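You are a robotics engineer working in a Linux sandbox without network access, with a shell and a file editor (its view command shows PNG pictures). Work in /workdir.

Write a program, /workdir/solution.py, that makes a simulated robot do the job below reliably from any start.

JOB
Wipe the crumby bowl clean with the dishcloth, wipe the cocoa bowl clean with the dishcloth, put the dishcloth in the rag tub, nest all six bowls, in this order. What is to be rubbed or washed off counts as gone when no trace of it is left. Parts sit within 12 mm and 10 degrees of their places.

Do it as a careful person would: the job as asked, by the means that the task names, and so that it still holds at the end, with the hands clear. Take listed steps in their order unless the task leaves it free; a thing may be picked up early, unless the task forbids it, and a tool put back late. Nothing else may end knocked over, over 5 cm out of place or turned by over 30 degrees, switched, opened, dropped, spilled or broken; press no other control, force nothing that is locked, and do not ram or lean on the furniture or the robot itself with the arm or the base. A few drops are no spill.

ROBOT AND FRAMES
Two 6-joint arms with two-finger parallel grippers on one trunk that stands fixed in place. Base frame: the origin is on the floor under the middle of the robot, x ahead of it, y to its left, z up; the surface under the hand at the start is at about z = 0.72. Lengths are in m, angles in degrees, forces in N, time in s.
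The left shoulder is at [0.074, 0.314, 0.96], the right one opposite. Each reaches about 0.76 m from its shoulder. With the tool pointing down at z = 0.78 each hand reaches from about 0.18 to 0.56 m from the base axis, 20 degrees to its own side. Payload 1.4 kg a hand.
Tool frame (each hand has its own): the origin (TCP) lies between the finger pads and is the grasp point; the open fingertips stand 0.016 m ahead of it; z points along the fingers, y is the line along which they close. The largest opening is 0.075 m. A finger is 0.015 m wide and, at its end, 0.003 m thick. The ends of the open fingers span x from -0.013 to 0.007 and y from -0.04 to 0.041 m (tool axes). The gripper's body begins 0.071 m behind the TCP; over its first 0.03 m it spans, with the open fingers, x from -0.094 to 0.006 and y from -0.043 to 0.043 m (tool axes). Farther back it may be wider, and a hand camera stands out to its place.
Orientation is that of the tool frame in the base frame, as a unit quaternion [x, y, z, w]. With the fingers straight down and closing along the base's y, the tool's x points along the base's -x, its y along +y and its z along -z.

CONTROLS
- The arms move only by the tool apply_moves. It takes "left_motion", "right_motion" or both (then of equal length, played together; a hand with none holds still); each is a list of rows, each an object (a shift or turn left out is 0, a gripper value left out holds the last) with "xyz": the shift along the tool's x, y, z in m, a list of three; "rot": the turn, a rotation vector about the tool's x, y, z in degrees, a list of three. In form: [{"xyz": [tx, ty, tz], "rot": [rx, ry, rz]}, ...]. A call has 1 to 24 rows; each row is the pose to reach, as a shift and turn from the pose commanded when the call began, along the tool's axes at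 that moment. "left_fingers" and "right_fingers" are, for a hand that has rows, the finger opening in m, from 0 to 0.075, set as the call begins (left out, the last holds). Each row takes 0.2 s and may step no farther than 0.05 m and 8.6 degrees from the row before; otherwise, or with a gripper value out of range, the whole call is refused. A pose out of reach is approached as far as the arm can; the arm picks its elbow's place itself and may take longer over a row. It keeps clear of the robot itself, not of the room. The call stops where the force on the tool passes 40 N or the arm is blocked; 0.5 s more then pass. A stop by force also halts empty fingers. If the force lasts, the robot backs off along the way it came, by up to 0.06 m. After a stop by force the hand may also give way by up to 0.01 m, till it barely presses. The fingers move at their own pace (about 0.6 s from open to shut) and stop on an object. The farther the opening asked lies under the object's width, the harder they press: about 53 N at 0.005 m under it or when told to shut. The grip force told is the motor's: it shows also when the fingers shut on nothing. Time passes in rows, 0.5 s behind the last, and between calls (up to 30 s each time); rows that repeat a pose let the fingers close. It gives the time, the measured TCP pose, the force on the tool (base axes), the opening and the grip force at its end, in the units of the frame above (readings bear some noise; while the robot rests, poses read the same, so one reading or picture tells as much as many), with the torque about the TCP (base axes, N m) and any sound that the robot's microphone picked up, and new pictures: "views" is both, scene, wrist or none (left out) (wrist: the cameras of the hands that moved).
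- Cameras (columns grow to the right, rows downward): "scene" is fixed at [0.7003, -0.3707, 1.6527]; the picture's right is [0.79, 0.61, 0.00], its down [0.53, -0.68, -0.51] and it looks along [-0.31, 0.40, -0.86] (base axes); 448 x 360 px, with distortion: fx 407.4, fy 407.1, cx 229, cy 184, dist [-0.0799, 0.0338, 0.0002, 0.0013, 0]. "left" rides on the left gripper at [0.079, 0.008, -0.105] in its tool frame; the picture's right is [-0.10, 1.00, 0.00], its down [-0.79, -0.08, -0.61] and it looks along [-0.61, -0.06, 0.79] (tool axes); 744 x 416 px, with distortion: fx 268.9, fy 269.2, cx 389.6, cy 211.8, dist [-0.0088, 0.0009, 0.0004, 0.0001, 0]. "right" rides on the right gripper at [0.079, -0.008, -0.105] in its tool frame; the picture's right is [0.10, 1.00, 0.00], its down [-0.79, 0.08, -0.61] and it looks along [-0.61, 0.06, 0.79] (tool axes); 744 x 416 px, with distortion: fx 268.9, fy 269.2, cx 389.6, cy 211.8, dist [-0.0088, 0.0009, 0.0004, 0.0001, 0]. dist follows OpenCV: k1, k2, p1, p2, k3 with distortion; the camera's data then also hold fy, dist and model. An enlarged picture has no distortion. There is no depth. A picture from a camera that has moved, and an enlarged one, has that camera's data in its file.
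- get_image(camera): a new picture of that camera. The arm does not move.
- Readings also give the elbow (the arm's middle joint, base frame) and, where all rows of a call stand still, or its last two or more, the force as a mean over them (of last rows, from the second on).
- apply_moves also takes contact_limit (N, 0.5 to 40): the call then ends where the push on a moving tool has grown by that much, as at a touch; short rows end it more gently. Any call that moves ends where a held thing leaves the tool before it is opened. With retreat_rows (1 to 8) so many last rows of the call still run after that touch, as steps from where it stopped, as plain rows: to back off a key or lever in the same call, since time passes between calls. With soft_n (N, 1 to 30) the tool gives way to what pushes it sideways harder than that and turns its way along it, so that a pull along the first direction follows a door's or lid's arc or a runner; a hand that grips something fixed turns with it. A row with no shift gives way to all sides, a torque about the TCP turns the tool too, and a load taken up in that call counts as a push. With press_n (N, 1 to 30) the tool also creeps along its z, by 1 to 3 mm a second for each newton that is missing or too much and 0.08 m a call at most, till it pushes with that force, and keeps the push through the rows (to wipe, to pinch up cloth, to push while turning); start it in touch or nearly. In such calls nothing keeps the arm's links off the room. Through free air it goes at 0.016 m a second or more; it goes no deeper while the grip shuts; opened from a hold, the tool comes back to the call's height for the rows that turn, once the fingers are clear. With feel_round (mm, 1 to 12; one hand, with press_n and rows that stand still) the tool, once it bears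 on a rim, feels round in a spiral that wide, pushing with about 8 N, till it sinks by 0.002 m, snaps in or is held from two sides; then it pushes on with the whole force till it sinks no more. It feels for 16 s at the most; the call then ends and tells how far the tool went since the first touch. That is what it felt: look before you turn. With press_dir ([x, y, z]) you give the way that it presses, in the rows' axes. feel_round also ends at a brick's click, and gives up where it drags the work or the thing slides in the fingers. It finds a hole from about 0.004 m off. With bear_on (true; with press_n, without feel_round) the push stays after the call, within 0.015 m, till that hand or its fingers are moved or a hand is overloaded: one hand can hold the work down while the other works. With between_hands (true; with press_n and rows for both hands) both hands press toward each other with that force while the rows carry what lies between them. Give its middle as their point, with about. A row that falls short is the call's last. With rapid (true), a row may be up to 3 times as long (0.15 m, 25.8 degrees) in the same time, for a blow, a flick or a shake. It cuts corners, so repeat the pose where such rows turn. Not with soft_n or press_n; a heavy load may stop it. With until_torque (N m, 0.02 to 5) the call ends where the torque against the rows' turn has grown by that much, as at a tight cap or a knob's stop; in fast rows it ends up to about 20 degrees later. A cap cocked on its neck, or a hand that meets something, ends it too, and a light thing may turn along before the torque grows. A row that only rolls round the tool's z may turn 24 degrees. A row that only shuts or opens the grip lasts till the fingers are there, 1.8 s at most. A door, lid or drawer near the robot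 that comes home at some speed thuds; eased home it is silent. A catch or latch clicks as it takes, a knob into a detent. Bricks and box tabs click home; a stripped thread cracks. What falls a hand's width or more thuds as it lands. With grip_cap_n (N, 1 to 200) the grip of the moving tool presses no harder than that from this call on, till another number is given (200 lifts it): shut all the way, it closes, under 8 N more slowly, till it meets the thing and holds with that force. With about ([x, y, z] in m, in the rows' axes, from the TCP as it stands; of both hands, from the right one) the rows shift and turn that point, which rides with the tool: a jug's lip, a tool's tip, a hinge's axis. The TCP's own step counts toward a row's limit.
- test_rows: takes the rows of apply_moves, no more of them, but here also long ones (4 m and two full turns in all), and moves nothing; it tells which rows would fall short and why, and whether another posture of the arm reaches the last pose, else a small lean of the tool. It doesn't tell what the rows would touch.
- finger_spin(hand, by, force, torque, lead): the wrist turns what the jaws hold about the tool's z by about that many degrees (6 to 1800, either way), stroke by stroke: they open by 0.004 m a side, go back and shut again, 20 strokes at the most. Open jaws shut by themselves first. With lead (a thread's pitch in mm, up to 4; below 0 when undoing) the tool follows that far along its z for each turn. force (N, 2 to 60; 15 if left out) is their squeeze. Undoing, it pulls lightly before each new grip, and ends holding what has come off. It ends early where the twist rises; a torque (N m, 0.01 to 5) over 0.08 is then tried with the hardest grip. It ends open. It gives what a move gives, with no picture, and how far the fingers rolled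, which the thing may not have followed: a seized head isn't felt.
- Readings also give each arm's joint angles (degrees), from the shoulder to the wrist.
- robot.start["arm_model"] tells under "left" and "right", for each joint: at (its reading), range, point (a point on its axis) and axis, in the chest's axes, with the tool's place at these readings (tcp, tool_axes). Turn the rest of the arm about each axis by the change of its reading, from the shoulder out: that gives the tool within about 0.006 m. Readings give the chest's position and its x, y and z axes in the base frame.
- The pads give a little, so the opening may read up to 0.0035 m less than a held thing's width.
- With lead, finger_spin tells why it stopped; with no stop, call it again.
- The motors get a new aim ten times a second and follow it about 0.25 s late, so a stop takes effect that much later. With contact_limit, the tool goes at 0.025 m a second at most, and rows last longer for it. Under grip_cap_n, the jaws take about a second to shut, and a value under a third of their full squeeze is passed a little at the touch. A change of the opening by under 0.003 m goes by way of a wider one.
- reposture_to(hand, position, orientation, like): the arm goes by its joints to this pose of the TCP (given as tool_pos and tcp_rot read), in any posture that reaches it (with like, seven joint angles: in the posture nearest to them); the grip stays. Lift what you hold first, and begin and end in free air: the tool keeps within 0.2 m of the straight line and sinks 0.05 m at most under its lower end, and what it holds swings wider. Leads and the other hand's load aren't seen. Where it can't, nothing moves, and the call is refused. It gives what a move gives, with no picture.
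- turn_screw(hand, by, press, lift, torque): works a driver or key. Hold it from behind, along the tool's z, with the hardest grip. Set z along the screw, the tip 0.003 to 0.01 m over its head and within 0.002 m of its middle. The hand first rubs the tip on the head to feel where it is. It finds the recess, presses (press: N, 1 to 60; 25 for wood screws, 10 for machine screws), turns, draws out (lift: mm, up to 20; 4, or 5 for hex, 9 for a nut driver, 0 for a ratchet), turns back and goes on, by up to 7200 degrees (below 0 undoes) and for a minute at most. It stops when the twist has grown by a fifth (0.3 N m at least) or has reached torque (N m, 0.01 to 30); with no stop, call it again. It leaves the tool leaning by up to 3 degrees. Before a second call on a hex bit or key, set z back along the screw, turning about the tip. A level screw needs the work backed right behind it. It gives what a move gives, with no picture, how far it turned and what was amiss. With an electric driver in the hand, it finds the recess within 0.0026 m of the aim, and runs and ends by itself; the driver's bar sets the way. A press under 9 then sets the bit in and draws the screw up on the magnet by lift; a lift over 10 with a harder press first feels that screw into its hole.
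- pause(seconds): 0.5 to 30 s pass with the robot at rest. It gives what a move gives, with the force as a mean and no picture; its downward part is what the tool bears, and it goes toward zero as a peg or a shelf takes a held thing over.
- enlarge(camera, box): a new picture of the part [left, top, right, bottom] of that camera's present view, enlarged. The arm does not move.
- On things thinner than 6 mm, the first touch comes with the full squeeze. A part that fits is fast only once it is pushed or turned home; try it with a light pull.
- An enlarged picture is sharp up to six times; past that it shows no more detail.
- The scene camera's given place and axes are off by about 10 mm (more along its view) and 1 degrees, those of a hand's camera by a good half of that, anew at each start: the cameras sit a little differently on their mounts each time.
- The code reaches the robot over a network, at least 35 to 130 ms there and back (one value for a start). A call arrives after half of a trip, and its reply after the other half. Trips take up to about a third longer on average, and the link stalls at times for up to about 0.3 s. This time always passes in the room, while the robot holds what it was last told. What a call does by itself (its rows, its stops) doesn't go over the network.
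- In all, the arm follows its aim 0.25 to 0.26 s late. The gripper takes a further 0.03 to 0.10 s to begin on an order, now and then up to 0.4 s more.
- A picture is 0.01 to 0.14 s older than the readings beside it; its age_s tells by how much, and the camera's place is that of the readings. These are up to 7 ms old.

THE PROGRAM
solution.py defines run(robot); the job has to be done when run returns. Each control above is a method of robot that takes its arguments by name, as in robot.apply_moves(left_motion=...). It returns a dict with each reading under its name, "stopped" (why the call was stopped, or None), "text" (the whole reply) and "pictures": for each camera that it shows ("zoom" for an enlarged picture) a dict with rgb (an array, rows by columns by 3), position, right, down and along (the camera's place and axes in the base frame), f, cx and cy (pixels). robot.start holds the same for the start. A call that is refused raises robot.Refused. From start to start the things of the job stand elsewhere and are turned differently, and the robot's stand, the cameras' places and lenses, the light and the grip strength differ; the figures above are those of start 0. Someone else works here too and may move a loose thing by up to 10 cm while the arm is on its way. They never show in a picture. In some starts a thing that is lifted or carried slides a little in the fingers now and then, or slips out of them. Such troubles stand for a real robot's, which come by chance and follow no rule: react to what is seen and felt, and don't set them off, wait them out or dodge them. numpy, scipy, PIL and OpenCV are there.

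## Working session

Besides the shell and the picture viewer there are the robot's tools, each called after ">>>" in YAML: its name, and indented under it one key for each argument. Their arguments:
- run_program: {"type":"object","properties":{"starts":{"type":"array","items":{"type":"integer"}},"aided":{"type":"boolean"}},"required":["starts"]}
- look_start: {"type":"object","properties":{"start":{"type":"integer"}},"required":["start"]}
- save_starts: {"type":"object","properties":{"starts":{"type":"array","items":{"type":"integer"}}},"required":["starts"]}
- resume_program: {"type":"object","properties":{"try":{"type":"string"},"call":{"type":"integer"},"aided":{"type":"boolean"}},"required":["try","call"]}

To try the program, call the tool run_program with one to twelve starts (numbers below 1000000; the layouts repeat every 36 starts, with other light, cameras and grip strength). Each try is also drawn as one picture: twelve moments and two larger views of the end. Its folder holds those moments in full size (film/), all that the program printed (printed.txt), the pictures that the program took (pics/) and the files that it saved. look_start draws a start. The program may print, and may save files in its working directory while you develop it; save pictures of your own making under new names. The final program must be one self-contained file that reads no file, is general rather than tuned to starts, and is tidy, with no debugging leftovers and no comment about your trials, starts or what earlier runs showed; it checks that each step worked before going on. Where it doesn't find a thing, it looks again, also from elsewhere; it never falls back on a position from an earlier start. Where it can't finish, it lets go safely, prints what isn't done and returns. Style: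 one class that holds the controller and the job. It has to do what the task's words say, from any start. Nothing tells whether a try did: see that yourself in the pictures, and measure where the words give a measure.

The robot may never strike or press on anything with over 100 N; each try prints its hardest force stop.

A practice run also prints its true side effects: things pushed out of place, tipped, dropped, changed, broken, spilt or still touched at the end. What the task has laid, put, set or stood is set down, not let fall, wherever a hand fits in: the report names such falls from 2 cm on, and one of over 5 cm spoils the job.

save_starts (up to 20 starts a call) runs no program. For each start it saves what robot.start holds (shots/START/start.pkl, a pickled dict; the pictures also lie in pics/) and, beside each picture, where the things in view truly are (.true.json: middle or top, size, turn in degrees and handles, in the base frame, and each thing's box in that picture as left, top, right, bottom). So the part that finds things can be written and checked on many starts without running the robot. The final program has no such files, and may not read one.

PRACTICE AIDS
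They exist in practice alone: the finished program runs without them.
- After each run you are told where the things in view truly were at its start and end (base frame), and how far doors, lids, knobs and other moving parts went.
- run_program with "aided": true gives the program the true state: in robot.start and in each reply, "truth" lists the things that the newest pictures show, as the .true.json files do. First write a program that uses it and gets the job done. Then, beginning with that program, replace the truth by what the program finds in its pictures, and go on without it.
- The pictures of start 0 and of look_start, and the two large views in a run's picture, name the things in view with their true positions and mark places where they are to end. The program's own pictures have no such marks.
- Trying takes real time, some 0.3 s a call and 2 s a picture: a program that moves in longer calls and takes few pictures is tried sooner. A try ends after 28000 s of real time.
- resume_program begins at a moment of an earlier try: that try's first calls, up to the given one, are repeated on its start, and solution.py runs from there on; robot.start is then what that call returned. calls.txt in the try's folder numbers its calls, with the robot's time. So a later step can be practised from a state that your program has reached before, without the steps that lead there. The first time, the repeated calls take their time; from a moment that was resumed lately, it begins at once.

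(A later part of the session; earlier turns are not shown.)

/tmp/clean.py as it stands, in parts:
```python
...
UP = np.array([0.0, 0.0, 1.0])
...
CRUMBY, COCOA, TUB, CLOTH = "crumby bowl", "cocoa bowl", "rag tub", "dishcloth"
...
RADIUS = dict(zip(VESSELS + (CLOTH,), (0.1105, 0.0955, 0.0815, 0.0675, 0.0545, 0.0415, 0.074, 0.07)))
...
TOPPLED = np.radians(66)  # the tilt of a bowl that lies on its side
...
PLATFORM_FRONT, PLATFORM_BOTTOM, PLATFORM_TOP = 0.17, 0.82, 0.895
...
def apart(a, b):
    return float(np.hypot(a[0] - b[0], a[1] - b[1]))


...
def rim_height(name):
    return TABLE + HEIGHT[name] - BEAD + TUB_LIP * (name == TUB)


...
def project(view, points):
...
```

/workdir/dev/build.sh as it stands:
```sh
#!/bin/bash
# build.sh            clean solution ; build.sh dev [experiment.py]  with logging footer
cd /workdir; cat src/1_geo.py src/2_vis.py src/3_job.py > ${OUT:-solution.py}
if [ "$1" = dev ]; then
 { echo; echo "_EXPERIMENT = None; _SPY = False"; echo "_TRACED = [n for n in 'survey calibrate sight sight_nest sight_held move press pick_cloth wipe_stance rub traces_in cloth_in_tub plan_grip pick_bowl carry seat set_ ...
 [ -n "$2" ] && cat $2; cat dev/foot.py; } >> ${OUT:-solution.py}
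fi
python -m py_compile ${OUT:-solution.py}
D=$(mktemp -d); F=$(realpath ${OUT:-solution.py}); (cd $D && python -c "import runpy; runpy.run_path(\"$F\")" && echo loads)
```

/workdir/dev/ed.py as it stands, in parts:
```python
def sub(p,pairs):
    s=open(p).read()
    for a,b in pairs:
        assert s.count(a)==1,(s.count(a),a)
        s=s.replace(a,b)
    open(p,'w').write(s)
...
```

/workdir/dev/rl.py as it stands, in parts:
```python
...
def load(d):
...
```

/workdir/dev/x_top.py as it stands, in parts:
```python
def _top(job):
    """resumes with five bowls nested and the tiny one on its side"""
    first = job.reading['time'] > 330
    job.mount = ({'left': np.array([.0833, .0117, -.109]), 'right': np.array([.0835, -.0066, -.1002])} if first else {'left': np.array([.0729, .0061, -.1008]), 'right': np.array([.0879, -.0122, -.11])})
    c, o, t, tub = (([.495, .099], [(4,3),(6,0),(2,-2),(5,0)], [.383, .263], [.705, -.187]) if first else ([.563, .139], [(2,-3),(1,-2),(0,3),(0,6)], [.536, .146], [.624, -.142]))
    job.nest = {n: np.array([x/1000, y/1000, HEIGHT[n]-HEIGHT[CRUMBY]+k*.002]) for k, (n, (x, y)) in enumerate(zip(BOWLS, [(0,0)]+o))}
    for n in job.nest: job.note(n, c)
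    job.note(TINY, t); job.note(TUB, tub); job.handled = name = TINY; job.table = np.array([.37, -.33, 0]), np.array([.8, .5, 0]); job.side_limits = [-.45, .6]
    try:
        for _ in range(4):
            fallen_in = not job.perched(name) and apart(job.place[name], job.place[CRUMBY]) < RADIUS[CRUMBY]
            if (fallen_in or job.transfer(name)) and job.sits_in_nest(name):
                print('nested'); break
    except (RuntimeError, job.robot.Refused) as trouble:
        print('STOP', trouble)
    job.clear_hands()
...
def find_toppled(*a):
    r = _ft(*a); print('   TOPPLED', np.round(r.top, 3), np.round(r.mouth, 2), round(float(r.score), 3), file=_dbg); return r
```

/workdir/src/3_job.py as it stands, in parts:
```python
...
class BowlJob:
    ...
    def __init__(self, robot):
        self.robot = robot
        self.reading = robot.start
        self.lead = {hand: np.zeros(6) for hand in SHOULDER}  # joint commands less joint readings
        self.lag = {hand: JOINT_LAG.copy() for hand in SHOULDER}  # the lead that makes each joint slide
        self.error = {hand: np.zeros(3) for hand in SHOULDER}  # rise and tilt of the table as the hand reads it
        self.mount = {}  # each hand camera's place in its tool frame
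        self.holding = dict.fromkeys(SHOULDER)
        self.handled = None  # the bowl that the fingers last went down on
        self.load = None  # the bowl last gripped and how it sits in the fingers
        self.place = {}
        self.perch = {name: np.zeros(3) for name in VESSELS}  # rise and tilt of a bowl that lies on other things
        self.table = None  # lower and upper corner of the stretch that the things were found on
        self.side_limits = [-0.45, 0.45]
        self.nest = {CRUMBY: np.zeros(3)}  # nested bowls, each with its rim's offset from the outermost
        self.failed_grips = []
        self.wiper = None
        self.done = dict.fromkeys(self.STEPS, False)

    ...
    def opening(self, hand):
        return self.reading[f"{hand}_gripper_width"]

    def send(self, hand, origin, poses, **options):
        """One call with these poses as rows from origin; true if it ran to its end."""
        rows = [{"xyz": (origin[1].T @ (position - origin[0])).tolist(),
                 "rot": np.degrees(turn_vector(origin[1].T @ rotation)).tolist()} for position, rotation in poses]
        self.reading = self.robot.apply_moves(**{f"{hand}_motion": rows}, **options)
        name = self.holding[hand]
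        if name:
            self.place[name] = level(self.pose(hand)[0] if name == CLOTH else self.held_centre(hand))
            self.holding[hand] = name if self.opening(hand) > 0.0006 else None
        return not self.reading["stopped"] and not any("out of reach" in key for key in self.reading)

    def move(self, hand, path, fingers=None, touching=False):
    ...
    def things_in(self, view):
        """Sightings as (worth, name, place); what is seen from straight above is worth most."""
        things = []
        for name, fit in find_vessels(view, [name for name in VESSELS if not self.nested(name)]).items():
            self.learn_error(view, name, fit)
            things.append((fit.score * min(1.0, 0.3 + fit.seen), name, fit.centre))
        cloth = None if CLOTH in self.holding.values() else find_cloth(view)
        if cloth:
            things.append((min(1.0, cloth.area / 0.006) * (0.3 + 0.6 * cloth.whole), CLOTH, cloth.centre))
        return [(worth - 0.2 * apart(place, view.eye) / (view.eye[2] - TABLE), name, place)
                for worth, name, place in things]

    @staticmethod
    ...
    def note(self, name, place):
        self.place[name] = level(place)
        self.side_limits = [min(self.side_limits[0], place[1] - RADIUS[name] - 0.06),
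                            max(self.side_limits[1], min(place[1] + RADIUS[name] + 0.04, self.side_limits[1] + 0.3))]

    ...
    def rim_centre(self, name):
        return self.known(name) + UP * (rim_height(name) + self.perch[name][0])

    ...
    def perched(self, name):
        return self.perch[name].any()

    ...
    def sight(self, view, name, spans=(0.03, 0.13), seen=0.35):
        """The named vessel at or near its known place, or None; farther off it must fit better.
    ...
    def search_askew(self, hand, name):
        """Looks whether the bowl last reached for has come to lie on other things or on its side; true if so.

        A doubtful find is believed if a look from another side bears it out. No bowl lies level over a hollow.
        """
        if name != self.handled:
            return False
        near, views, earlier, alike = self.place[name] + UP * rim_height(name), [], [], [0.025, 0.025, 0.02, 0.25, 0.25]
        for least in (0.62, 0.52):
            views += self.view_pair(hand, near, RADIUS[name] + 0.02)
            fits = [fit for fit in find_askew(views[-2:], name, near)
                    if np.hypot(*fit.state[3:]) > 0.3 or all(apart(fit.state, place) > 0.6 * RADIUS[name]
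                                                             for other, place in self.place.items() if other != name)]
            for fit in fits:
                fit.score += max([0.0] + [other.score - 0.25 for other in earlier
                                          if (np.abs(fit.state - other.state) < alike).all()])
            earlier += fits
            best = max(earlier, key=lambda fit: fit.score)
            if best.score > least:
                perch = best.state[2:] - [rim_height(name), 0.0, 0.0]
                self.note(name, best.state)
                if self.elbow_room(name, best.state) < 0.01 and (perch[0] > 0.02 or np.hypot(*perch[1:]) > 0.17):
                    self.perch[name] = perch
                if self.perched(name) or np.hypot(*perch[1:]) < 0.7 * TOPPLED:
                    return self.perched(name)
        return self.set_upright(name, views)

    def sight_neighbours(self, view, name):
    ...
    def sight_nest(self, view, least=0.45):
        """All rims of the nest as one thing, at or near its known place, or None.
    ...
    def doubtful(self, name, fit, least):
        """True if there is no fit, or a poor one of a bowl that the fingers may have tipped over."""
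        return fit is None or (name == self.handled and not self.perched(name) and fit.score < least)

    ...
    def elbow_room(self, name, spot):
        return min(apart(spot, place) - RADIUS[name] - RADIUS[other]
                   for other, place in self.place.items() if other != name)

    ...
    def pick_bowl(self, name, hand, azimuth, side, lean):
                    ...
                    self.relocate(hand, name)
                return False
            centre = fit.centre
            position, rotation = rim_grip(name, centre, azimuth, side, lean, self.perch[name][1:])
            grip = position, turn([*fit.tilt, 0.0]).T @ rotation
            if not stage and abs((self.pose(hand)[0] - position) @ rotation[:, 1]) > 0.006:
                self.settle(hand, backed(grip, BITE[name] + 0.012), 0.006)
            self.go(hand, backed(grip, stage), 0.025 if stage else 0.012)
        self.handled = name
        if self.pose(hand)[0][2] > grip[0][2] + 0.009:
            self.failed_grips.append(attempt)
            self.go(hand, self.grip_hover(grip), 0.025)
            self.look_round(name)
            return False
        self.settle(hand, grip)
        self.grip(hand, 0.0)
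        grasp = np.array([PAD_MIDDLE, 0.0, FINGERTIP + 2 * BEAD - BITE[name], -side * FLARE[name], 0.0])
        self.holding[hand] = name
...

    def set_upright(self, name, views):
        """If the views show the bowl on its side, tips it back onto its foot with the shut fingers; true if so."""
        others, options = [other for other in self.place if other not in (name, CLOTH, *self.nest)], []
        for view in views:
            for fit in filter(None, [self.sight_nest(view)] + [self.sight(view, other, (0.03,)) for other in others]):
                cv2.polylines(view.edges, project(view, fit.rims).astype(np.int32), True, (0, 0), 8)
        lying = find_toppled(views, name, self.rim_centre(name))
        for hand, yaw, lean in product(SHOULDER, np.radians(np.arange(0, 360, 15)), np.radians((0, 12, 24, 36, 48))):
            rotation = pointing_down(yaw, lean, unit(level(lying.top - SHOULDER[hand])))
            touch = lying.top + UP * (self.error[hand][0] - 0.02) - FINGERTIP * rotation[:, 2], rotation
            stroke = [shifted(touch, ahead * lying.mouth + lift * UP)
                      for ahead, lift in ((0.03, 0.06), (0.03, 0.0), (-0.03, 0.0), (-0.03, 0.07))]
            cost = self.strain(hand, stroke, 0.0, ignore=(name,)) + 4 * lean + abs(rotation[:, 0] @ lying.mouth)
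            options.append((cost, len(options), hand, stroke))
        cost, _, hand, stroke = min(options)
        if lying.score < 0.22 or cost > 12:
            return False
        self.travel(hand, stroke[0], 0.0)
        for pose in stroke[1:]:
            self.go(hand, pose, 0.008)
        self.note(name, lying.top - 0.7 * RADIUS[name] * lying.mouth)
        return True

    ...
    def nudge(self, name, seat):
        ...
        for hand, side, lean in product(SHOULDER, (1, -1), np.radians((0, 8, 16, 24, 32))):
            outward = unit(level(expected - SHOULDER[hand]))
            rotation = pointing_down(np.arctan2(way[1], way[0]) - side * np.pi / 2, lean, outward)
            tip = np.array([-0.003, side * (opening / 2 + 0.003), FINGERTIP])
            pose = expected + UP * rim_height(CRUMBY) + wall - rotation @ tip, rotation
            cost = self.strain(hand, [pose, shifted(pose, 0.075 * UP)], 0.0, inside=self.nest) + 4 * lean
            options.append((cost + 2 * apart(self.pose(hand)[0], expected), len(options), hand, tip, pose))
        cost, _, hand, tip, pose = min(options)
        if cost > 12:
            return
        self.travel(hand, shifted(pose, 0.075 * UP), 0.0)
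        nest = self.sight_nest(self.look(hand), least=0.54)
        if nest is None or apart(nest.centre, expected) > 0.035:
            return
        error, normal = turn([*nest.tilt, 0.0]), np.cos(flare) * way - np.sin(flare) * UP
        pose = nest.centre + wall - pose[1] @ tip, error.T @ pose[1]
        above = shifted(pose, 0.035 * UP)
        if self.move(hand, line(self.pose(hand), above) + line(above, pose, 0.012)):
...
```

```bash
cd /workdir && python - <<'E'
import glob,json,numpy as np
xs=[]
for f in glob.glob('shots/*/pics/*scene.true.json')+glob.glob('shots/*/*scene.true.json'):
    d=json.load(open(f)); d=d if isinstance(d,list) else d.get('things',d)
    for t in d:
        if isinstance(t,dict) and ('bowl' in t['name'] or 'tub' in t['name']): xs.append((t.get('centre') or t.get('top') or t.get('middle'))[0])
print(len(xs),np.sort(xs)[:10])
E
PYTHONPATH=dev python - <<'E'
from ed import *
sub(J,[('''        self.handled = None  # the bowl that the fingers last went down on
''','''        self.handled = {}  # the bowl that the fingers last went down on, and where they left it
'''),
('''            self.holding[hand] = name if self.opening(hand) > 0.0006 else None
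''','''            self.holding[hand] = name if self.opening(hand) > 0.0006 else None
            self.handled = {name: self.place[name]}
'''),
('''        self.handled = name
''','''        self.handled = {name: self.place[name]}
'''),
('''(name == self.handled and not''','''(name in self.handled and not'''),
('''        if name != self.handled:
            return False
        near, views, earlier, alike = self.place[name] + UP * rim_height(name), [], [], [0.025, 0.025, 0.02, 0.25, 0.25]
''','''        if name not in self.handled:
            return False
        near, views, earlier = self.handled[name] + UP * rim_height(name), [], []
'''),
('''                                          if (np.abs(fit.state - other.state) < alike).all()])
            earlier += fits
            best = max(earlier, key=lambda fit: fit.score)
            if best.score > least:
                perch = best.state[2:] - [rim_height(name), 0.0, 0.0]
                self.note(name, best.state)
                if self.elbow_room(name, best.state) < 0.01 and (perch[0] > 0.02 or np.hypot(*perch[1:]) > 0.17):
                    self.perch[name] = perch
                if self.perched(name) or np.hypot(*perch[1:]) < 0.7 * TOPPLED:
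                    return self.perched(name)
        return self.set_upright(name, views)
''','''                                          if (abs(fit.state - other.state) < [0.025, 0.025, 0.02, 0.25, 0.25]).all()])
            earlier += fits
            best = max(earlier, key=lambda fit: fit.score)
            perch, propped = best.state[2:] - [rim_height(name), 0.0, 0.0], self.elbow_room(name, best.state) < 0.01
            found = best.score > least and (propped or np.hypot(*perch[1:]) < 0.7 * TOPPLED)
            if found:
                break
        lying = len(views) > 2 and self.sight_toppled(views, name, near)
        if lying and not (found and apart(lying.top, best.state) < 1.5 * RADIUS[name]):
            return self.set_upright(name, lying)
        if found:
            self.note(name, best.state)
            if propped and (perch[0] > 0.02 or np.hypot(*perch[1:]) > 0.17):
                self.perch[name] = perch
        return self.perched(name)

    def sight_toppled(self, views, name, near):
        """The bowl lying on its side, or None; the rims of all others are first struck from the views."""
        others = [other for other in self.place if other not in (name, CLOTH, *self.nest)]
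        for view in views:
            for fit in filter(None, [self.sight_nest(view)] + [self.sight(view, other, (0.03,)) for other in others]):
                cv2.polylines(view.edges, project(view, fit.rims).astype(np.int32), True, (0, 0), 8)
        lying = find_toppled(views, name, near)
        return lying if lying.score > 0.22 else None
'''),
('''    def set_upright(self, name, views):
        """If the views show the bowl on its side, tips it back onto its foot with the shut fingers; true if so."""
        others, options = [other for other in self.place if other not in (name, CLOTH, *self.nest)], []
        for view in views:
            for fit in filter(None, [self.sight_nest(view)] + [self.sight(view, other, (0.03,)) for other in others]):
                cv2.polylines(view.edges, project(view, fit.rims).astype(np.int32), True, (0, 0), 8)
        lying = find_toppled(views, name, self.rim_centre(name))
''','''    def set_upright(self, name, lying):
        """Tips a bowl that lies on its side back onto its foot with the shut fingers; false if out of reach."""
        options = []
'''),
('''        if lying.score < 0.22 or cost > 12:
''','''        if cost > 12:
'''),
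('''                for worth, name, place in things]
''','''                for worth, name, place in things if place[0] > PLATFORM_FRONT + 0.03]
'''),
])
E
sed -i 's/job.handled = name = TINY/name = TINY; job.handled = {TINY: job.place[TINY]}/' dev/x_top.py; grep -n handled src/3_job.py dev/*.py | cut -c1-160; dev/build.sh dev dev/x_top.py
```

```text
287 [0.207 0.209 0.221 0.228 0.23  0.245 0.255 0.259 0.264 0.265]
src/3_job.py:19:        self.handled = {}  # the bowl that the fingers last went down on, and where they left it
src/3_job.py:74:            self.handled = {name: self.place[name]}
src/3_job.py:361:        if name not in self.handled:
src/3_job.py:363:        near, views, earlier = self.handled[name] + UP * rim_height(name), [], []
src/3_job.py:457:        return fit is None or (name in self.handled and not self.perched(name) and fit.score < least)
src/3_job.py:849:        self.handled = {name: self.place[name]}
dev/x_top.py:8:    job.note(TINY, t); job.note(TUB, tub); name = TINY; job.handled = {TINY: job.place[TINY]}; job.table = np.array([.37, -.33, 0]), np.array([.8
loads
```

>>> resume_program:
  try: "042_start368"
  call: 251
  aided: true

```text
start 368: the program ran to its end; ended at 417 s after 46 calls; force stops 0; side effects: none; picture: runs/048_start368/film.png
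truly, at the start (base frame, m): dishcloth middle [0.415, -0.298, 0.725]; crumby bowl middle [0.563, 0.09, 0.75], turned -90.0 degrees; cocoa bowl middle [0.416, -0.116, 0.747], turned -90.0 degrees; rag tub top [0.705, -0.187, 0.724], turned -86.0 degrees; prep bowl middle [0.466, 0.294, 0.745], turned -94.0 degrees; prep bowl middle [0.794, 0.249, 0.743], turned 47.0 degrees; prep bowl middle [0.466, 0.464, 0.74], turned 18.0 degrees; prep bowl middle [0.391, 0.064, 0.738], turned -84.0 degrees
truly, at the end (base frame, m): dishcloth middle [0.711, -0.187, 0.736]; crumby bowl middle [0.495, 0.099, 0.75], turned -70.0 degrees; cocoa bowl middle [0.499, 0.102, 0.749], turned -90.0 degrees; rag tub top [0.705, -0.187, 0.724], turned -86.0 degrees; prep bowl middle [0.501, 0.099, 0.749], turned -107.0 degrees; prep bowl middle [0.497, 0.097, 0.749], turned 54.0 degrees; prep bowl middle [0.501, 0.101, 0.749], turned -10.0 degrees; prep bowl middle [0.502, 0.098, 0.749], turned -87.0 degrees
nested
```

```bash
cd /workdir && grep -v " move " runs/048_start368/dbg.txt | cut -c1-200 | head -24; PYTHONPATH=dev python - <<'E'
from ed import *
sub(J,[('''                for worth, name, place in things if place[0] > PLATFORM_FRONT + 0.03]
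''','''                for worth, name, place in things]
'''),
('''            self.handled = {name: self.place[name]}
        return not''','''        if name in self.handled:
            self.handled[name] = self.place[name]
        return not''')])
E
sed -n 64,78p src/3_job.py; dev/build.sh dev dev/x_top.py
```

```text
0-0 t341 plan_grip tiny prep bowl -> (left, 3.403, -1, 0.332) 
2-2 t343 sight tiny prep bowl -> fit[378.4, 273.5, 757.8] tilt[1.5, -2.9] s0.43 v1.00 err[-7.6, 5.5, -10.2] E0,0.0,0.0
5-5 t345 sight tiny prep bowl -> None  E0,0.0,0.0
13-13 t360 sight_nest -> fit[491.9, 98.9, 777.6] tilt[0.4, -0.3] s0.78 v0.82 err[-3.1, -0.1, 0.1] E0,0.2,-0.1
13-13 t360 sight rag tub -> fit[692.0, -174.0, 803.7] tilt[0.4, -1.1] s0.92 v0.98  E2,0.3,-0.5
13-13 t360 sight_nest -> fit[490.6, 97.9, 778.5] tilt[0.3, -0.3] s0.79 v0.76 err[-4.4, -1.1, 1.0] E2,0.3,-0.4
13-13 t360 sight rag tub -> fit[689.0, -178.3, 802.3] tilt[0.4, -0.8] s0.92 v0.57  E3,0.3,-0.6
13-13 t360 sight_nest -> fit[492.8, 101.1, 779.5] tilt[0.1, -0.7] s0.80 v0.34 err[-2.2, 2.1, 2.0] E3,0.3,-0.6
13-13 t360 sight rag tub -> None  E3,0.3,-0.6
13-13 t360 sight_nest -> fit[492.8, 97.3, 775.5] tilt[0.4, -0.5] s0.76 v0.54 err[-2.2, -1.7, -2.0] E1,0.4,-0.6
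13-13 t360 sight rag tub -> None  E1,0.4,-0.6
   TOPPLED [0.383 0.268 0.806] [-0.94  0.34  0.  ] 0.365
13-17 t382 set_upright tiny prep bowl -> True 
5-17 t382 search_askew left tiny prep bowl -> True perch[0.0, 0.0, 0.0] at[0.41, 0.258, 0.0] TRUE[0.426, 0.254, 0.738] t0 
3-17 t382 relocate left tiny prep bowl -> None perch[0.0, 0.0, 0.0] at[0.41, 0.258, 0.0] TRUE[0.426, 0.254, 0.738] t0 
0-17 t382 pick_bowl tiny prep bowl left 3.403 -1 0.332 -> False 
0-17 t382 transfer tiny prep bowl -> False 
17-17 t382 plan_grip tiny prep bowl -> (left, 1.833, 1, 0.332) 
19-19 t385 sight tiny prep bowl -> fit[423.4, 254.5, 753.1] tilt[0.8, 1.5] s0.81 v0.93 err[-2.6, 0.5, -0.9] E0,0.5,0.3
21-21 t386 sight tiny prep bowl -> fit[425.3, 252.3, 753.9] tilt[0.7, 0.2] s0.80 v0.83 err[-0.7, -1.7, -0.1] E0,0.6,0.2
26-26 t391 sight_held left -> None p[-7.0, -0.7, 3.4] a[-21.3, -0.7] w0.0075 F52.3
17-26 t391 pick_bowl tiny prep bowl left 1.833 1 0.332 -> True 
26-28 t395 carry left -> True 
30-30 t396 sight_held left -> None p[-7.0, 0.1, 4.3] a[-29.7, -0.7] w0.0066 F52.1

    def send(self, hand, origin, poses, **options):
        """One call with these poses as rows from origin; true if it ran to its end."""
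        rows = [{"xyz": (origin[1].T @ (position - origin[0])).tolist(),
                 "rot": np.degrees(turn_vector(origin[1].T @ rotation)).tolist()} for position, rotation in poses]
        self.reading = self.robot.apply_moves(**{f"{hand}_motion": rows}, **options)
        name = self.holding[hand]
        if name:
            self.place[name] = level(self.pose(hand)[0] if name == CLOTH else self.held_centre(hand))
            self.holding[hand] = name if self.opening(hand) > 0.0006 else None
        if name in self.handled:
            self.handled[name] = self.place[name]
        return not self.reading["stopped"] and not any("out of reach" in key for key in self.reading)

    def move(self, hand, path, fingers=None, touching=False):
loads
```

>>> resume_program:
  try: "038_start240"
  call: 210
  aided: true

```text
start 240: the program ran to its end; ended at 384 s after 28 calls; force stops 0; side effects: none; picture: runs/049_start240/film.png
truly, at the start (base frame, m): dishcloth middle [0.415, -0.248, 0.725]; crumby bowl middle [0.563, 0.14, 0.75], turned -90.0 degrees; cocoa bowl middle [0.42, -0.069, 0.747], turned -87.0 degrees; rag tub top [0.624, -0.142, 0.724], turned -78.0 degrees; prep bowl middle [0.427, 0.365, 0.745], turned -90.0 degrees; prep bowl middle [0.661, 0.399, 0.743], turned 27.0 degrees; prep bowl middle [0.433, 0.538, 0.74], turned 96.0 degrees; prep bowl middle [0.381, 0.201, 0.738], turned -110.0 degrees; rag tub middle [0.624, -0.142, 0.758], turned -78.0 degrees
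truly, at the end (base frame, m): dishcloth middle [0.415, -0.248, 0.725]; crumby bowl middle [0.563, 0.139, 0.75], turned -90.0 degrees; cocoa bowl middle [0.565, 0.136, 0.749], turned -98.0 degrees; rag tub top [0.624, -0.142, 0.724], turned -78.0 degrees; prep bowl middle [0.564, 0.137, 0.749], turned -108.0 degrees; prep bowl middle [0.562, 0.142, 0.749], turned 19.0 degrees; prep bowl middle [0.56, 0.145, 0.749], turned 61.0 degrees; prep bowl middle [0.562, 0.142, 0.749], turned -116.0 degrees; pastry box left lid wing middle [0.429, -0.634, 0.721], turned to 0.0 degrees (shut 90.0, open 0.0); pastry box lid flap middle [0.52, -0.541, 0.721], turned to 0.0 degrees (shut 90.0, open 0.0)
truly, parts that move: pastry box left lid wing turns from 90 (shut) to 0 (open) degrees: 0 at the start, 0 to 0 on the way, 0 at the end; pastry box lid flap turns from 90 (shut) to 0 (open) degrees: 0 at the start, 0 to 0 on the way, 0 at the end
nested
```

```bash
cd /workdir && dev/build.sh && rm -rf src_v14 && cp -r src src_v14 && cp solution.py dev/solution_v14.py && awk 'length>120' solution.py; grep -n "open(\|dbg\|truth\|pickle\|print(" solution.py; python -m pyflakes solution.py 2>/dev/null; OMP_NUM_THREADS=1 timeout 560 python dev/fake.py 2>&1 | tail -15
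```

```text
loads
667:            print(f"Stopped: {trouble}.")
670:        print("Not done, or not seen to be done: " + "; ".join(left) + "." if left else "All steps are done.")
680:                print(f"The {hand} hand is not parked: {trouble}.")
21 cpu5 t253/49 n169 p66 free6.0  gap19  w20 Lr w0 Lr tub18/0.020 l0 l0 l0 l0 l0 l0 r0 n l0 n l0 n l0 n l0 n 
22 cpu5 t279/51 n173 p65 free4.7  gap20  w7 Lr w0 Lr tub18/0.020 l0 l0 r0 n l0 n l0 n l0 n l0 n 
23 cpu5 t256/49 n176 p67 free6.0  gap20  w14 Lr w0 Lr tub18/0.020 l0 l0 N r0 n l0 n l0 n l0 n l0 n 
24 cpu6 t322/49 n215 p78 free6.0  gap19  l0 larg->[0.48 0.38] l0 tiny->[0.57 0.52] l0 crum->[0.42 0.16] w20 Lr w0 Lr tub32/0.020 l0 l0 r0 n l0 n l0 n l0 n l0 n 
25 cpu5 t276/50 n172 p65 free4.3  gap29  w20 Lr w0 Lr tub38/0.032 l0 l0 l0 l0 r0 n l0 n l0 n l0 n r0 n 
26 cpu5 t270/49 n170 p66 free4.2  gap38  w20 Lr w0 Lr tub32/0.032 l0 l0 l0 l0 r0 n l0 n l0 n l0 n l0 n 
27 cpu5 t313/49 n211 p78 free5.7  gap20  l0 larg->[0.41 0.34] l0 tiny->[0.56 0.29] l0 crum->[0.47 0.12] w20 Lr w0 Lr tub44/0.032 l0 l0 l0 l0 r0 n l0 n l0 n l0 n l0 n 
28 cpu4 t281/49 n174 p66 free4.8  gap37  w20 Lr w0 Lr tub32/0.032 r0 r0 r0 n l0 n l0 n l0 n r0 n 
29 cpu4 t268/51 n171 p65 free5.7  gap20  w14 Lr w0 Lr tub26/0.020 l0 l0 r0 n r0 n l0 n l0 n r0 n 
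30 cpu5 t273/50 n171 p66 free6.0  gap21  w20 Lr w0 Lr tub26/0.020 l0 l0 l0 l0 r0 n l0 n l0 n l0 n l0 n 
31 cpu5 t261/49 n175 p67 free4.9  gap23  w7 Lr w0 Lr tub18/0.020 l0 l0 l0 N l0 r0 n l0 n l0 n l0 n l0 n 
32 cpu5 t270/51 n171 p65 free6.0  gap24  w14 Lr w0 Lr tub26/0.020 l0 l0 r0 l0 l0 r0 r0 n l0 n l0 n l0 n r0 n 
33 cpu4 t266/50 n170 p65 free5.3  gap31  w20 Lr w0 Lr tub26/0.020 l0 l0 l0 l0 r0 n l0 n l0 n l0 n r0 n 
34 cpu4 t265/50 n170 p65 free6.0  gap23  w20 Lr w0 Lr tub26/0.020 r0 r0 r0 n r0 n l0 n l0 n r0 n 
35 cpu5 t312/49 n201 p74 free4.4  gap20  l0 tiny->[0.57 0.27] l0 crum->[0.48 0.1 ] w20 Lr w0 Lr tub26/0.020 l0 l0 l0 l0 r0 n l0 n l0 n l0 n l0 n 
```

>>> run_program:
  starts: [372,373,374,375,376,377,378,379,380,381,382,383]

```text
start 372: the program ran to its end; ended at 394 s after 264 calls; force stops 0; side effects: none; picture: runs/050_start372/film.png
truly, at the start (base frame, m): dishcloth middle [0.315, -0.298, 0.725]; crumby bowl middle [0.463, 0.09, 0.75], turned -90.0 degrees; cocoa bowl middle [0.324, -0.126, 0.747], turned -93.0 degrees; rag tub top [0.578, -0.209, 0.724], turned -112.0 degrees; prep bowl middle [0.392, 0.293, 0.745], turned -84.0 degrees; prep bowl middle [0.673, 0.264, 0.743], turned 13.0 degrees; prep bowl middle [0.383, 0.479, 0.74], turned 60.0 degrees; prep bowl middle [0.27, 0.068, 0.738], turned -103.0 degrees; rag tub middle [0.578, -0.209, 0.758], turned -112.0 degrees
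truly, at the end (base frame, m): dishcloth middle [0.578, -0.205, 0.736]; crumby bowl middle [0.477, 0.019, 0.75], turned -74.0 degrees; cocoa bowl middle [0.482, 0.022, 0.749], turned -122.0 degrees; rag tub top [0.578, -0.209, 0.724], turned -112.0 degrees; prep bowl middle [0.482, 0.02, 0.749], turned -76.0 degrees; prep bowl middle [0.478, 0.02, 0.749], turned -14.0 degrees; prep bowl middle [0.48, 0.017, 0.749], turned 29.0 degrees; prep bowl middle [0.479, 0.022, 0.749], turned -69.0 degrees; pastry box lid flap middle [0.42, -0.591, 0.721], turned to 0.0 degrees (shut 90.0, open 0.0); pastry box left lid wing middle [0.329, -0.684, 0.721], turned to 0.0 degrees (shut 90.0, open 0.0)
truly, parts that move: pastry box lid flap turns from 90 (shut) to 0 (open) degrees: 0 at the start, 0 to 0 on the way, 0 at the end; pastry box left lid wing turns from 90 (shut) to 0 (open) degrees: 0 at the start, 0 to 0 on the way, 0 at the end; pastry box lid turns from 90 (shut) to 0 (open) degrees: 0 at the start, 0 to 0 on the way, 0 at the end; pastry box right lid wing turns from 90 (shut) to 0 (open) degrees: 0 at the start, 0 to 0 on the way, 0 at the end
All steps are done.

start 373: the program ran to its end; ended at 402 s after 270 calls; force stops 0; side effects: none; picture: runs/050_start373/film.png
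truly, at the start (base frame, m): dishcloth middle [0.415, -0.398, 0.725]; crumby bowl middle [0.563, -0.01, 0.75], turned -90.0 degrees; cocoa bowl middle [0.429, -0.235, 0.747], turned -90.0 degrees; rag tub top [0.677, -0.32, 0.724], turned -65.0 degrees; prep bowl middle [0.42, 0.18, 0.745], turned -90.0 degrees; prep bowl middle [0.68, 0.344, 0.743], turned -82.0 degrees; prep bowl middle [0.453, 0.354, 0.74], turned 35.0 degrees; prep bowl middle [0.371, -0.051, 0.738], turned -94.0 degrees; rag tub middle [0.677, -0.32, 0.758], turned -65.0 degrees
truly, at the end (base frame, m): dishcloth middle [0.675, -0.316, 0.736]; crumby bowl middle [0.588, 0.014, 0.75], turned -99.0 degrees; cocoa bowl middle [0.587, 0.018, 0.749], turned -75.0 degrees; rag tub top [0.677, -0.32, 0.724], turned -65.0 degrees; prep bowl middle [0.584, 0.015, 0.749], turned -87.0 degrees; prep bowl middle [0.583, 0.015, 0.749], turned -101.0 degrees; prep bowl middle [0.585, 0.012, 0.749], turned -14.0 degrees; prep bowl middle [0.59, 0.009, 0.749], turned -82.0 degrees
truly, parts that move: pastry box left lid wing turns from 90 (shut) to 0 (open) degrees: 0 at the start, 0 to 0 on the way, 0 at the end; pastry box lid flap turns from 90 (shut) to 0 (open) degrees: 0 at the start, 0 to 0 on the way, 0 at the end; pastry box lid turns from 90 (shut) to 0 (open) degrees: 0 at the start, 0 to 0 on the way, 0 at the end; pastry box right lid wing turns from 90 (shut) to 0 (open) degrees: 0 at the start, 0 to 0 on the way, 0 at the end
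All steps are done.

start 374: the program ran to its end; ended at 319 s after 234 calls; force stops 0; side effects: none; picture: runs/050_start374/film.png
truly, at the start (base frame, m): dishcloth middle [0.315, -0.348, 0.725]; crumby bowl middle [0.463, 0.04, 0.75], turned -90.0 degrees; cocoa bowl middle [0.323, -0.174, 0.747], turned -92.0 degrees; rag tub top [0.543, -0.196, 0.724], turned -116.0 degrees; prep bowl middle [0.348, 0.246, 0.745], turned -96.0 degrees; prep bowl middle [0.637, 0.266, 0.743], turned 172.0 degrees; prep bowl middle [0.449, 0.426, 0.74], turned -24.0 degrees; prep bowl middle [0.278, 0.031, 0.738], turned -71.0 degrees; rag tub middle [0.543, -0.196, 0.758], turned -116.0 degrees
truly, at the end (base frame, m): dishcloth middle [0.543, -0.195, 0.737]; crumby bowl middle [0.484, 0.045, 0.75], turned -90.0 degrees; cocoa bowl middle [0.485, 0.049, 0.749], turned -154.0 degrees; rag tub top [0.543, -0.196, 0.724], turned -116.0 degrees; prep bowl middle [0.484, 0.047, 0.749], turned -95.0 degrees; prep bowl middle [0.484, 0.045, 0.749], turned 150.0 degrees; prep bowl middle [0.487, 0.045, 0.749], turned -62.0 degrees; prep bowl middle [0.485, 0.042, 0.749], turned -61.0 degrees; rag tub middle [0.543, -0.196, 0.758], turned -116.0 degrees; pastry box lid flap middle [0.42, -0.641, 0.721], turned to 0.0 degrees (shut 90.0, open 0.0)
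truly, parts that move: pastry box lid flap turns from 90 (shut) to 0 (open) degrees: 0 at the start, 0 to 0 on the way, 0 at the end; pastry box left lid wing turns from 90 (shut) to 0 (open) degrees: 0 at the start, 0 to 0 on the way, 0 at the end; pastry box lid turns from 90 (shut) to 0 (open) degrees: 0 at the start, 0 to 0 on the way, 0 at the end; pastry box right lid wing turns from 90 (shut) to 0 (open) degrees: 0 at the start, 0 to 0 on the way, 0 at the end
All steps are done.

start 375: the program ran to its end; ended at 321 s after 242 calls; force stops 0; side effects: none; picture: runs/050_start375/film.png
truly, at the start (base frame, m): dishcloth middle [0.265, -0.298, 0.725]; crumby bowl middle [0.413, 0.09, 0.75], turned -90.0 degrees; cocoa bowl middle [0.264, -0.125, 0.747], turned -93.0 degrees; rag tub top [0.513, -0.143, 0.724], turned -67.0 degrees; prep bowl middle [0.316, 0.339, 0.745], turned -90.0 degrees; prep bowl middle [0.511, 0.351, 0.743], turned 100.0 degrees; prep bowl middle [0.305, 0.496, 0.74], turned -177.0 degrees; prep bowl middle [0.228, 0.092, 0.738], turned -75.0 degrees; rag tub middle [0.513, -0.143, 0.758], turned -67.0 degrees
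truly, at the end (base frame, m): dishcloth middle [0.517, -0.14, 0.736]; crumby bowl middle [0.435, 0.102, 0.75], turned -90.0 degrees; cocoa bowl middle [0.436, 0.1, 0.749], turned -140.0 degrees; rag tub top [0.513, -0.143, 0.724], turned -67.0 degrees; prep bowl middle [0.437, 0.1, 0.749], turned -164.0 degrees; prep bowl middle [0.437, 0.098, 0.749], turned 105.0 degrees; prep bowl middle [0.441, 0.101, 0.749], turned 146.0 degrees; prep bowl middle [0.437, 0.098, 0.749], turned 32.0 degrees; pastry box lid flap middle [0.37, -0.591, 0.721], turned to 0.0 degrees (shut 90.0, open 0.0); pastry box left lid wing middle [0.279, -0.684, 0.721], turned to 0.0 degrees (shut 90.0, open 0.0); rag tub middle [0.513, -0.143, 0.758], turned -67.0 degrees; pastry box lid middle [0.37, -0.686, 0.721], turned to 0.0 degrees (shut 90.0, open 0.0)
truly, parts that move: pastry box lid flap turns from 90 (shut) to 0 (open) degrees: 0 at the start, 0 to 0 on the way, 0 at the end; pastry box left lid wing turns from 90 (shut) to 0 (open) degrees: 0 at the start, 0 to 0 on the way, 0 at the end; pastry box lid turns from 90 (shut) to 0 (open) degrees: 0 at the start, 0 to 0 on the way, 0 at the end; pastry box right lid wing turns from 90 (shut) to 0 (open) degrees: 0 at the start, 0 to 0 on the way, 0 at the end
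All steps are done.

start 376: the program ran to its end; ended at 296 s after 216 calls; force stops 0; side effects: none; picture: runs/050_start376/film.png
truly, at the start (base frame, m): dishcloth middle [0.315, -0.348, 0.725]; crumby bowl middle [0.463, 0.04, 0.75], turned -90.0 degrees; cocoa bowl middle [0.329, -0.173, 0.747], turned -89.0 degrees; rag tub top [0.567, -0.241, 0.724], turned -82.0 degrees; prep bowl middle [0.338, 0.242, 0.745], turned -94.0 degrees; prep bowl middle [0.614, 0.302, 0.743], turned 117.0 degrees; prep bowl middle [0.301, 0.428, 0.74], turned 99.0 degrees; prep bowl middle [0.28, 0.057, 0.738], turned -68.0 degrees; rag tub middle [0.567, -0.241, 0.758], turned -82.0 degrees; empty tray trolley middle [0.5, 0.87, 0.937], turned 0.0 degrees
truly, at the end (base frame, m): dishcloth middle [0.563, -0.237, 0.736]; crumby bowl middle [0.463, 0.041, 0.75], turned -90.0 degrees; cocoa bowl middle [0.467, 0.047, 0.749], turned -93.0 degrees; rag tub top [0.567, -0.241, 0.724], turned -82.0 degrees; prep bowl middle [0.463, 0.048, 0.749], turned -87.0 degrees; prep bowl middle [0.461, 0.045, 0.749], turned 130.0 degrees; prep bowl middle [0.464, 0.045, 0.749], turned 25.0 degrees; prep bowl middle [0.463, 0.041, 0.749], turned -61.0 degrees; pastry box lid flap middle [0.42, -0.641, 0.721], turned to 0.0 degrees (shut 90.0, open 0.0); rag tub middle [0.567, -0.241, 0.758], turned -82.0 degrees
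truly, parts that move: pastry box lid flap turns from 90 (shut) to 0 (open) degrees: 0 at the start, 0 to 0 on the way, 0 at the end; pastry box left lid wing turns from 90 (shut) to 0 (open) degrees: 0 at the start, 0 to 0 on the way, 0 at the end; pastry box lid turns from 90 (shut) to 0 (open) degrees: 0 at the start, 0 to 0 on the way, 0 at the end; pastry box right lid wing turns from 90 (shut) to 0 (open) degrees: 0 at the start, 0 to 0 on the way, 0 at the end
All steps are done.

start 377: the program ran to its end; ended at 285 s after 211 calls; force stops 0; side effects: none; picture: runs/050_start377/film.png
truly, at the start (base frame, m): dishcloth middle [0.265, -0.448, 0.725]; crumby bowl middle [0.413, -0.06, 0.75], turned -90.0 degrees; cocoa bowl middle [0.282, -0.26, 0.747], turned -90.0 degrees; rag tub top [0.493, -0.35, 0.724], turned -115.0 degrees; prep bowl middle [0.269, 0.149, 0.745], turned -93.0 degrees; prep bowl middle [0.549, 0.166, 0.743], turned -78.0 degrees; prep bowl middle [0.344, 0.335, 0.74], turned 71.0 degrees; prep bowl middle [0.23, -0.071, 0.738], turned -113.0 degrees; rag tub middle [0.493, -0.35, 0.758], turned -115.0 degrees; empty tray trolley middle [0.45, 0.77, 0.937], turned 0.0 degrees
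truly, at the end (base frame, m): dishcloth middle [0.495, -0.348, 0.735]; crumby bowl middle [0.452, -0.057, 0.75], turned -91.0 degrees; cocoa bowl middle [0.451, -0.052, 0.749], turned -92.0 degrees; rag tub top [0.493, -0.35, 0.724], turned -115.0 degrees; prep bowl middle [0.451, -0.057, 0.749], turned -47.0 degrees; prep bowl middle [0.451, -0.061, 0.749], turned -80.0 degrees; prep bowl middle [0.455, -0.061, 0.749], turned 26.0 degrees; prep bowl middle [0.455, -0.057, 0.749], turned 134.0 degrees; rag tub middle [0.493, -0.35, 0.758], turned -115.0 degrees
truly, parts that move: pastry box lid flap turns from 90 (shut) to 0 (open) degrees: 0 at the start, 0 to 0 on the way, 0 at the end; pastry box left lid wing turns from 90 (shut) to 0 (open) degrees: 0 at the start, 0 to 0 on the way, 0 at the end; pastry box lid turns from 90 (shut) to 0 (open) degrees: 0 at the start, 0 to 0 on the way, 0 at the end; pastry box right lid wing turns from 90 (shut) to 0 (open) degrees: 0 at the start, 0 to 0 on the way, 0 at the end
All steps are done.

start 378: the program ran to its end; ended at 293 s after 211 calls; force stops 0; side effects: none; picture: runs/050_start378/film.png
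truly, at the start (base frame, m): dishcloth middle [0.365, -0.348, 0.725]; crumby bowl middle [0.513, 0.04, 0.75], turned -90.0 degrees; cocoa bowl middle [0.376, -0.181, 0.747], turned -92.0 degrees; rag tub top [0.633, -0.264, 0.724], turned -51.0 degrees; prep bowl middle [0.368, 0.252, 0.745], turned -88.0 degrees; prep bowl middle [0.74, 0.214, 0.743], turned 147.0 degrees; prep bowl middle [0.559, 0.406, 0.74], turned -162.0 degrees; prep bowl middle [0.322, 0.025, 0.738], turned -104.0 degrees; rag tub middle [0.633, -0.264, 0.758], turned -51.0 degrees
truly, at the end (base frame, m): dishcloth middle [0.632, -0.26, 0.735]; crumby bowl middle [0.518, 0.029, 0.75], turned -57.0 degrees; cocoa bowl middle [0.52, 0.031, 0.749], turned -96.0 degrees; rag tub top [0.633, -0.264, 0.724], turned -51.0 degrees; prep bowl middle [0.518, 0.031, 0.749], turned -102.0 degrees; prep bowl middle [0.519, 0.027, 0.749], turned 122.0 degrees; prep bowl middle [0.522, 0.03, 0.749], turned 152.0 degrees; prep bowl middle [0.521, 0.031, 0.749], turned -87.0 degrees
truly, parts that move: pastry box lid flap turns from 90 (shut) to 0 (open) degrees: 0 at the start, 0 to 0 on the way, 0 at the end; pastry box left lid wing turns from 90 (shut) to 0 (open) degrees: 0 at the start, 0 to 0 on the way, 0 at the end; pastry box lid turns from 90 (shut) to 0 (open) degrees: 0 at the start, 0 to 0 on the way, 0 at the end; pastry box right lid wing turns from 90 (shut) to 0 (open) degrees: 0 at the start, 0 to 0 on the way, 0 at the end
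All steps are done.

start 379: the program ran to its end; ended at 283 s after 209 calls; force stops 0; side effects: none; picture: runs/050_start379/film.png
truly, at the start (base frame, m): dishcloth middle [0.315, -0.398, 0.725]; crumby bowl middle [0.463, -0.01, 0.75], turned -90.0 degrees; cocoa bowl middle [0.332, -0.21, 0.747], turned -90.0 degrees; rag tub top [0.588, -0.331, 0.724], turned -128.0 degrees; prep bowl middle [0.306, 0.199, 0.745], turned -91.0 degrees; prep bowl middle [0.574, 0.288, 0.743], turned 162.0 degrees; prep bowl middle [0.307, 0.371, 0.74], turned -10.0 degrees; prep bowl middle [0.289, -0.031, 0.738], turned -80.0 degrees; rag tub middle [0.588, -0.331, 0.758], turned -128.0 degrees; empty tray trolley middle [0.5, 0.82, 0.937], turned 0.0 degrees
truly, at the end (base frame, m): dishcloth middle [0.585, -0.333, 0.737]; crumby bowl middle [0.55, 0.009, 0.75], turned -89.0 degrees; cocoa bowl middle [0.553, 0.009, 0.749], turned -105.0 degrees; rag tub top [0.588, -0.331, 0.724], turned -128.0 degrees; prep bowl middle [0.549, 0.009, 0.749], turned -124.0 degrees; prep bowl middle [0.546, 0.008, 0.749], turned 130.0 degrees; prep bowl middle [0.549, 0.013, 0.749], turned -97.0 degrees; prep bowl middle [0.548, 0.01, 0.749], turned -37.0 degrees; rag tub middle [0.588, -0.331, 0.758], turned -128.0 degrees
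truly, parts that move: pastry box lid flap turns from 90 (shut) to 0 (open) degrees: 0 at the start, 0 to 0 on the way, 0 at the end; pastry box lid turns from 90 (shut) to 0 (open) degrees: 0 at the start, 0 to 0 on the way, 0 at the end; pastry box left lid wing turns from 90 (shut) to 0 (open) degrees: 0 at the start, 0 to 0 on the way, 0 at the end; pastry box right lid wing turns from 90 (shut) to 0 (open) degrees: 0 at the start, 0 to 0 on the way, 0 at the end
All steps are done.

start 380: the program ran to its end; ended at 263 s after 202 calls; force stops 0; side effects: none; picture: runs/050_start380/film.png
truly, at the start (base frame, m): dishcloth middle [0.315, -0.398, 0.725]; crumby bowl middle [0.463, -0.01, 0.75], turned -90.0 degrees; cocoa bowl middle [0.319, -0.231, 0.747], turned -92.0 degrees; rag tub top [0.554, -0.258, 0.724], turned -124.0 degrees; prep bowl middle [0.317, 0.185, 0.745], turned -93.0 degrees; prep bowl middle [0.683, 0.168, 0.743], turned 120.0 degrees; prep bowl middle [0.431, 0.372, 0.74], turned -28.0 degrees; prep bowl middle [0.259, -0.049, 0.738], turned -84.0 degrees; rag tub middle [0.554, -0.258, 0.758], turned -124.0 degrees
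truly, at the end (base frame, m): dishcloth middle [0.561, -0.258, 0.735]; crumby bowl middle [0.479, -0.03, 0.75], turned -85.0 degrees; cocoa bowl middle [0.481, -0.026, 0.749], turned -136.0 degrees; rag tub top [0.554, -0.258, 0.724], turned -124.0 degrees; prep bowl middle [0.477, -0.03, 0.749], turned -92.0 degrees; prep bowl middle [0.479, -0.031, 0.749], turned 118.0 degrees; prep bowl middle [0.482, -0.032, 0.749], turned -57.0 degrees; prep bowl middle [0.483, -0.028, 0.749], turned -109.0 degrees; rag tub middle [0.554, -0.258, 0.758], turned -124.0 degrees
truly, parts that move: pastry box lid flap turns from 90 (shut) to 0 (open) degrees: 0 at the start, 0 to 0 on the way, 0 at the end; pastry box left lid wing turns from 90 (shut) to 0 (open) degrees: 0 at the start, 0 to 0 on the way, 0 at the end; pastry box lid turns from 90 (shut) to 0 (open) degrees: 0 at the start, 0 to 0 on the way, 0 at the end; pastry box right lid wing turns from 90 (shut) to 0 (open) degrees: 0 at the start, 0 to 0 on the way, 0 at the end
All steps are done.

start 381: the program ran to its end; ended at 292 s after 225 calls; force stops 0; side effects: none; picture: runs/050_start381/film.png
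truly, at the start (base frame, m): dishcloth middle [0.315, -0.298, 0.725]; crumby bowl middle [0.463, 0.09, 0.75], turned -90.0 degrees; cocoa bowl middle [0.332, -0.11, 0.747], turned -90.0 degrees; rag tub top [0.527, -0.222, 0.724], turned -80.0 degrees; prep bowl middle [0.363, 0.304, 0.745], turned -85.0 degrees; prep bowl middle [0.553, 0.302, 0.743], turned 2.0 degrees; prep bowl middle [0.364, 0.472, 0.74], turned 83.0 degrees; prep bowl middle [0.275, 0.133, 0.738], turned -113.0 degrees; rag tub middle [0.527, -0.222, 0.758], turned -80.0 degrees
truly, at the end (base frame, m): dishcloth middle [0.527, -0.219, 0.738]; crumby bowl middle [0.463, 0.089, 0.75], turned -90.0 degrees; cocoa bowl middle [0.464, 0.092, 0.749], turned -89.0 degrees; prep bowl middle [0.462, 0.095, 0.749], turned -96.0 degrees; prep bowl middle [0.466, 0.091, 0.749], turned -7.0 degrees; prep bowl middle [0.464, 0.093, 0.749], turned 88.0 degrees; prep bowl middle [0.464, 0.09, 0.749], turned -97.0 degrees; pastry box lid flap middle [0.42, -0.591, 0.721], turned to 0.0 degrees (shut 90.0, open 0.0); rag tub middle [0.527, -0.222, 0.758], turned -80.0 degrees; pastry box left lid wing middle [0.329, -0.684, 0.721], turned to 0.0 degrees (shut 90.0, open 0.0)
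truly, parts that move: pastry box lid flap turns from 90 (shut) to 0 (open) degrees: 0 at the start, 0 to 0 on the way, 0 at the end; pastry box lid turns from 90 (shut) to 0 (open) degrees: 0 at the start, 0 to 0 on the way, 0 at the end; pastry box left lid wing turns from 90 (shut) to 0 (open) degrees: 0 at the start, 0 to 0 on the way, 0 at the end; pastry box right lid wing turns from 90 (shut) to 0 (open) degrees: 0 at the start, 0 to 0 on the way, 0 at the end
All steps are done.

start 382: the program ran to its end; ended at 265 s after 191 calls; force stops 0; side effects: none; picture: runs/050_start382/film.png
truly, at the start (base frame, m): dishcloth middle [0.315, -0.448, 0.725]; crumby bowl middle [0.463, -0.06, 0.75], turned -90.0 degrees; cocoa bowl middle [0.312, -0.273, 0.747], turned -93.0 degrees; rag tub top [0.537, -0.352, 0.724], turned -59.0 degrees; prep bowl middle [0.308, 0.143, 0.745], turned -84.0 degrees; prep bowl middle [0.519, 0.268, 0.743], turned -43.0 degrees; prep bowl middle [0.341, 0.31, 0.74], turned -83.0 degrees; prep bowl middle [0.283, -0.038, 0.738], turned -71.0 degrees; rag tub middle [0.537, -0.352, 0.758], turned -59.0 degrees
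truly, at the end (base frame, m): dishcloth middle [0.535, -0.35, 0.736]; crumby bowl middle [0.463, -0.06, 0.75], turned -90.0 degrees; cocoa bowl middle [0.462, -0.055, 0.749], turned -94.0 degrees; rag tub top [0.537, -0.352, 0.724], turned -59.0 degrees; prep bowl middle [0.459, -0.057, 0.749], turned -35.0 degrees; prep bowl middle [0.46, -0.058, 0.749], turned -80.0 degrees; prep bowl middle [0.465, -0.059, 0.749], turned -129.0 degrees; prep bowl middle [0.465, -0.06, 0.749], turned -56.0 degrees; rag tub middle [0.537, -0.352, 0.758], turned -59.0 degrees
truly, parts that move: pastry box lid flap turns from 90 (shut) to 0 (open) degrees: 0 at the start, 0 to 0 on the way, 0 at the end; pastry box left lid wing turns from 90 (shut) to 0 (open) degrees: 0 at the start, 0 to 0 on the way, 0 at the end; pastry box lid turns from 90 (shut) to 0 (open) degrees: 0 at the start, 0 to 0 on the way, 0 at the end; pastry box right lid wing turns from 90 (shut) to 0 (open) degrees: 0 at the start, 0 to 0 on the way, 0 at the end
All steps are done.

start 383: the program ran to its end; ended at 284 s after 209 calls; force stops 0; side effects: none; picture: runs/050_start383/film.png
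truly, at the start (base frame, m): dishcloth middle [0.265, -0.298, 0.725]; crumby bowl middle [0.413, 0.09, 0.75], turned -90.0 degrees; cocoa bowl middle [0.282, -0.11, 0.747], turned -90.0 degrees; rag tub top [0.522, -0.224, 0.724], turned -105.0 degrees; prep bowl middle [0.255, 0.286, 0.745], turned -94.0 degrees; prep bowl middle [0.535, 0.41, 0.743], turned 154.0 degrees; prep bowl middle [0.265, 0.464, 0.74], turned 103.0 degrees; prep bowl middle [0.221, 0.111, 0.738], turned -112.0 degrees; rag tub middle [0.522, -0.224, 0.758], turned -105.0 degrees
truly, at the end (base frame, m): dishcloth middle [0.518, -0.22, 0.736]; crumby bowl middle [0.457, 0.104, 0.75], turned -91.0 degrees; cocoa bowl middle [0.457, 0.106, 0.749], turned -107.0 degrees; rag tub top [0.522, -0.224, 0.724], turned -105.0 degrees; prep bowl middle [0.455, 0.102, 0.749], turned -77.0 degrees; prep bowl middle [0.457, 0.105, 0.749], turned 124.0 degrees; prep bowl middle [0.46, 0.108, 0.749], turned 43.0 degrees; prep bowl middle [0.459, 0.106, 0.749], turned 9.0 degrees; pastry box lid flap middle [0.37, -0.591, 0.721], turned to 0.0 degrees (shut 90.0, open 0.0); rag tub middle [0.522, -0.224, 0.758], turned -105.0 degrees; pastry box left lid wing middle [0.279, -0.684, 0.721], turned to 0.0 degrees (shut 90.0, open 0.0); pastry box lid middle [0.37, -0.686, 0.721], turned to 0.0 degrees (shut 90.0, open 0.0)
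truly, parts that move: pastry box lid flap turns from 90 (shut) to 0 (open) degrees: 0 at the start, 0 to 0 on the way, 0 at the end; pastry box left lid wing turns from 90 (shut) to 0 (open) degrees: 0 at the start, 0 to 0 on the way, 0 at the end; pastry box lid turns from 90 (shut) to 0 (open) degrees: 0 at the start, 0 to 0 on the way, 0 at the end; pastry box right lid wing turns from 90 (shut) to 0 (open) degrees: 0 at the start, 0 to 0 on the way, 0 at the end
All steps are done.
```

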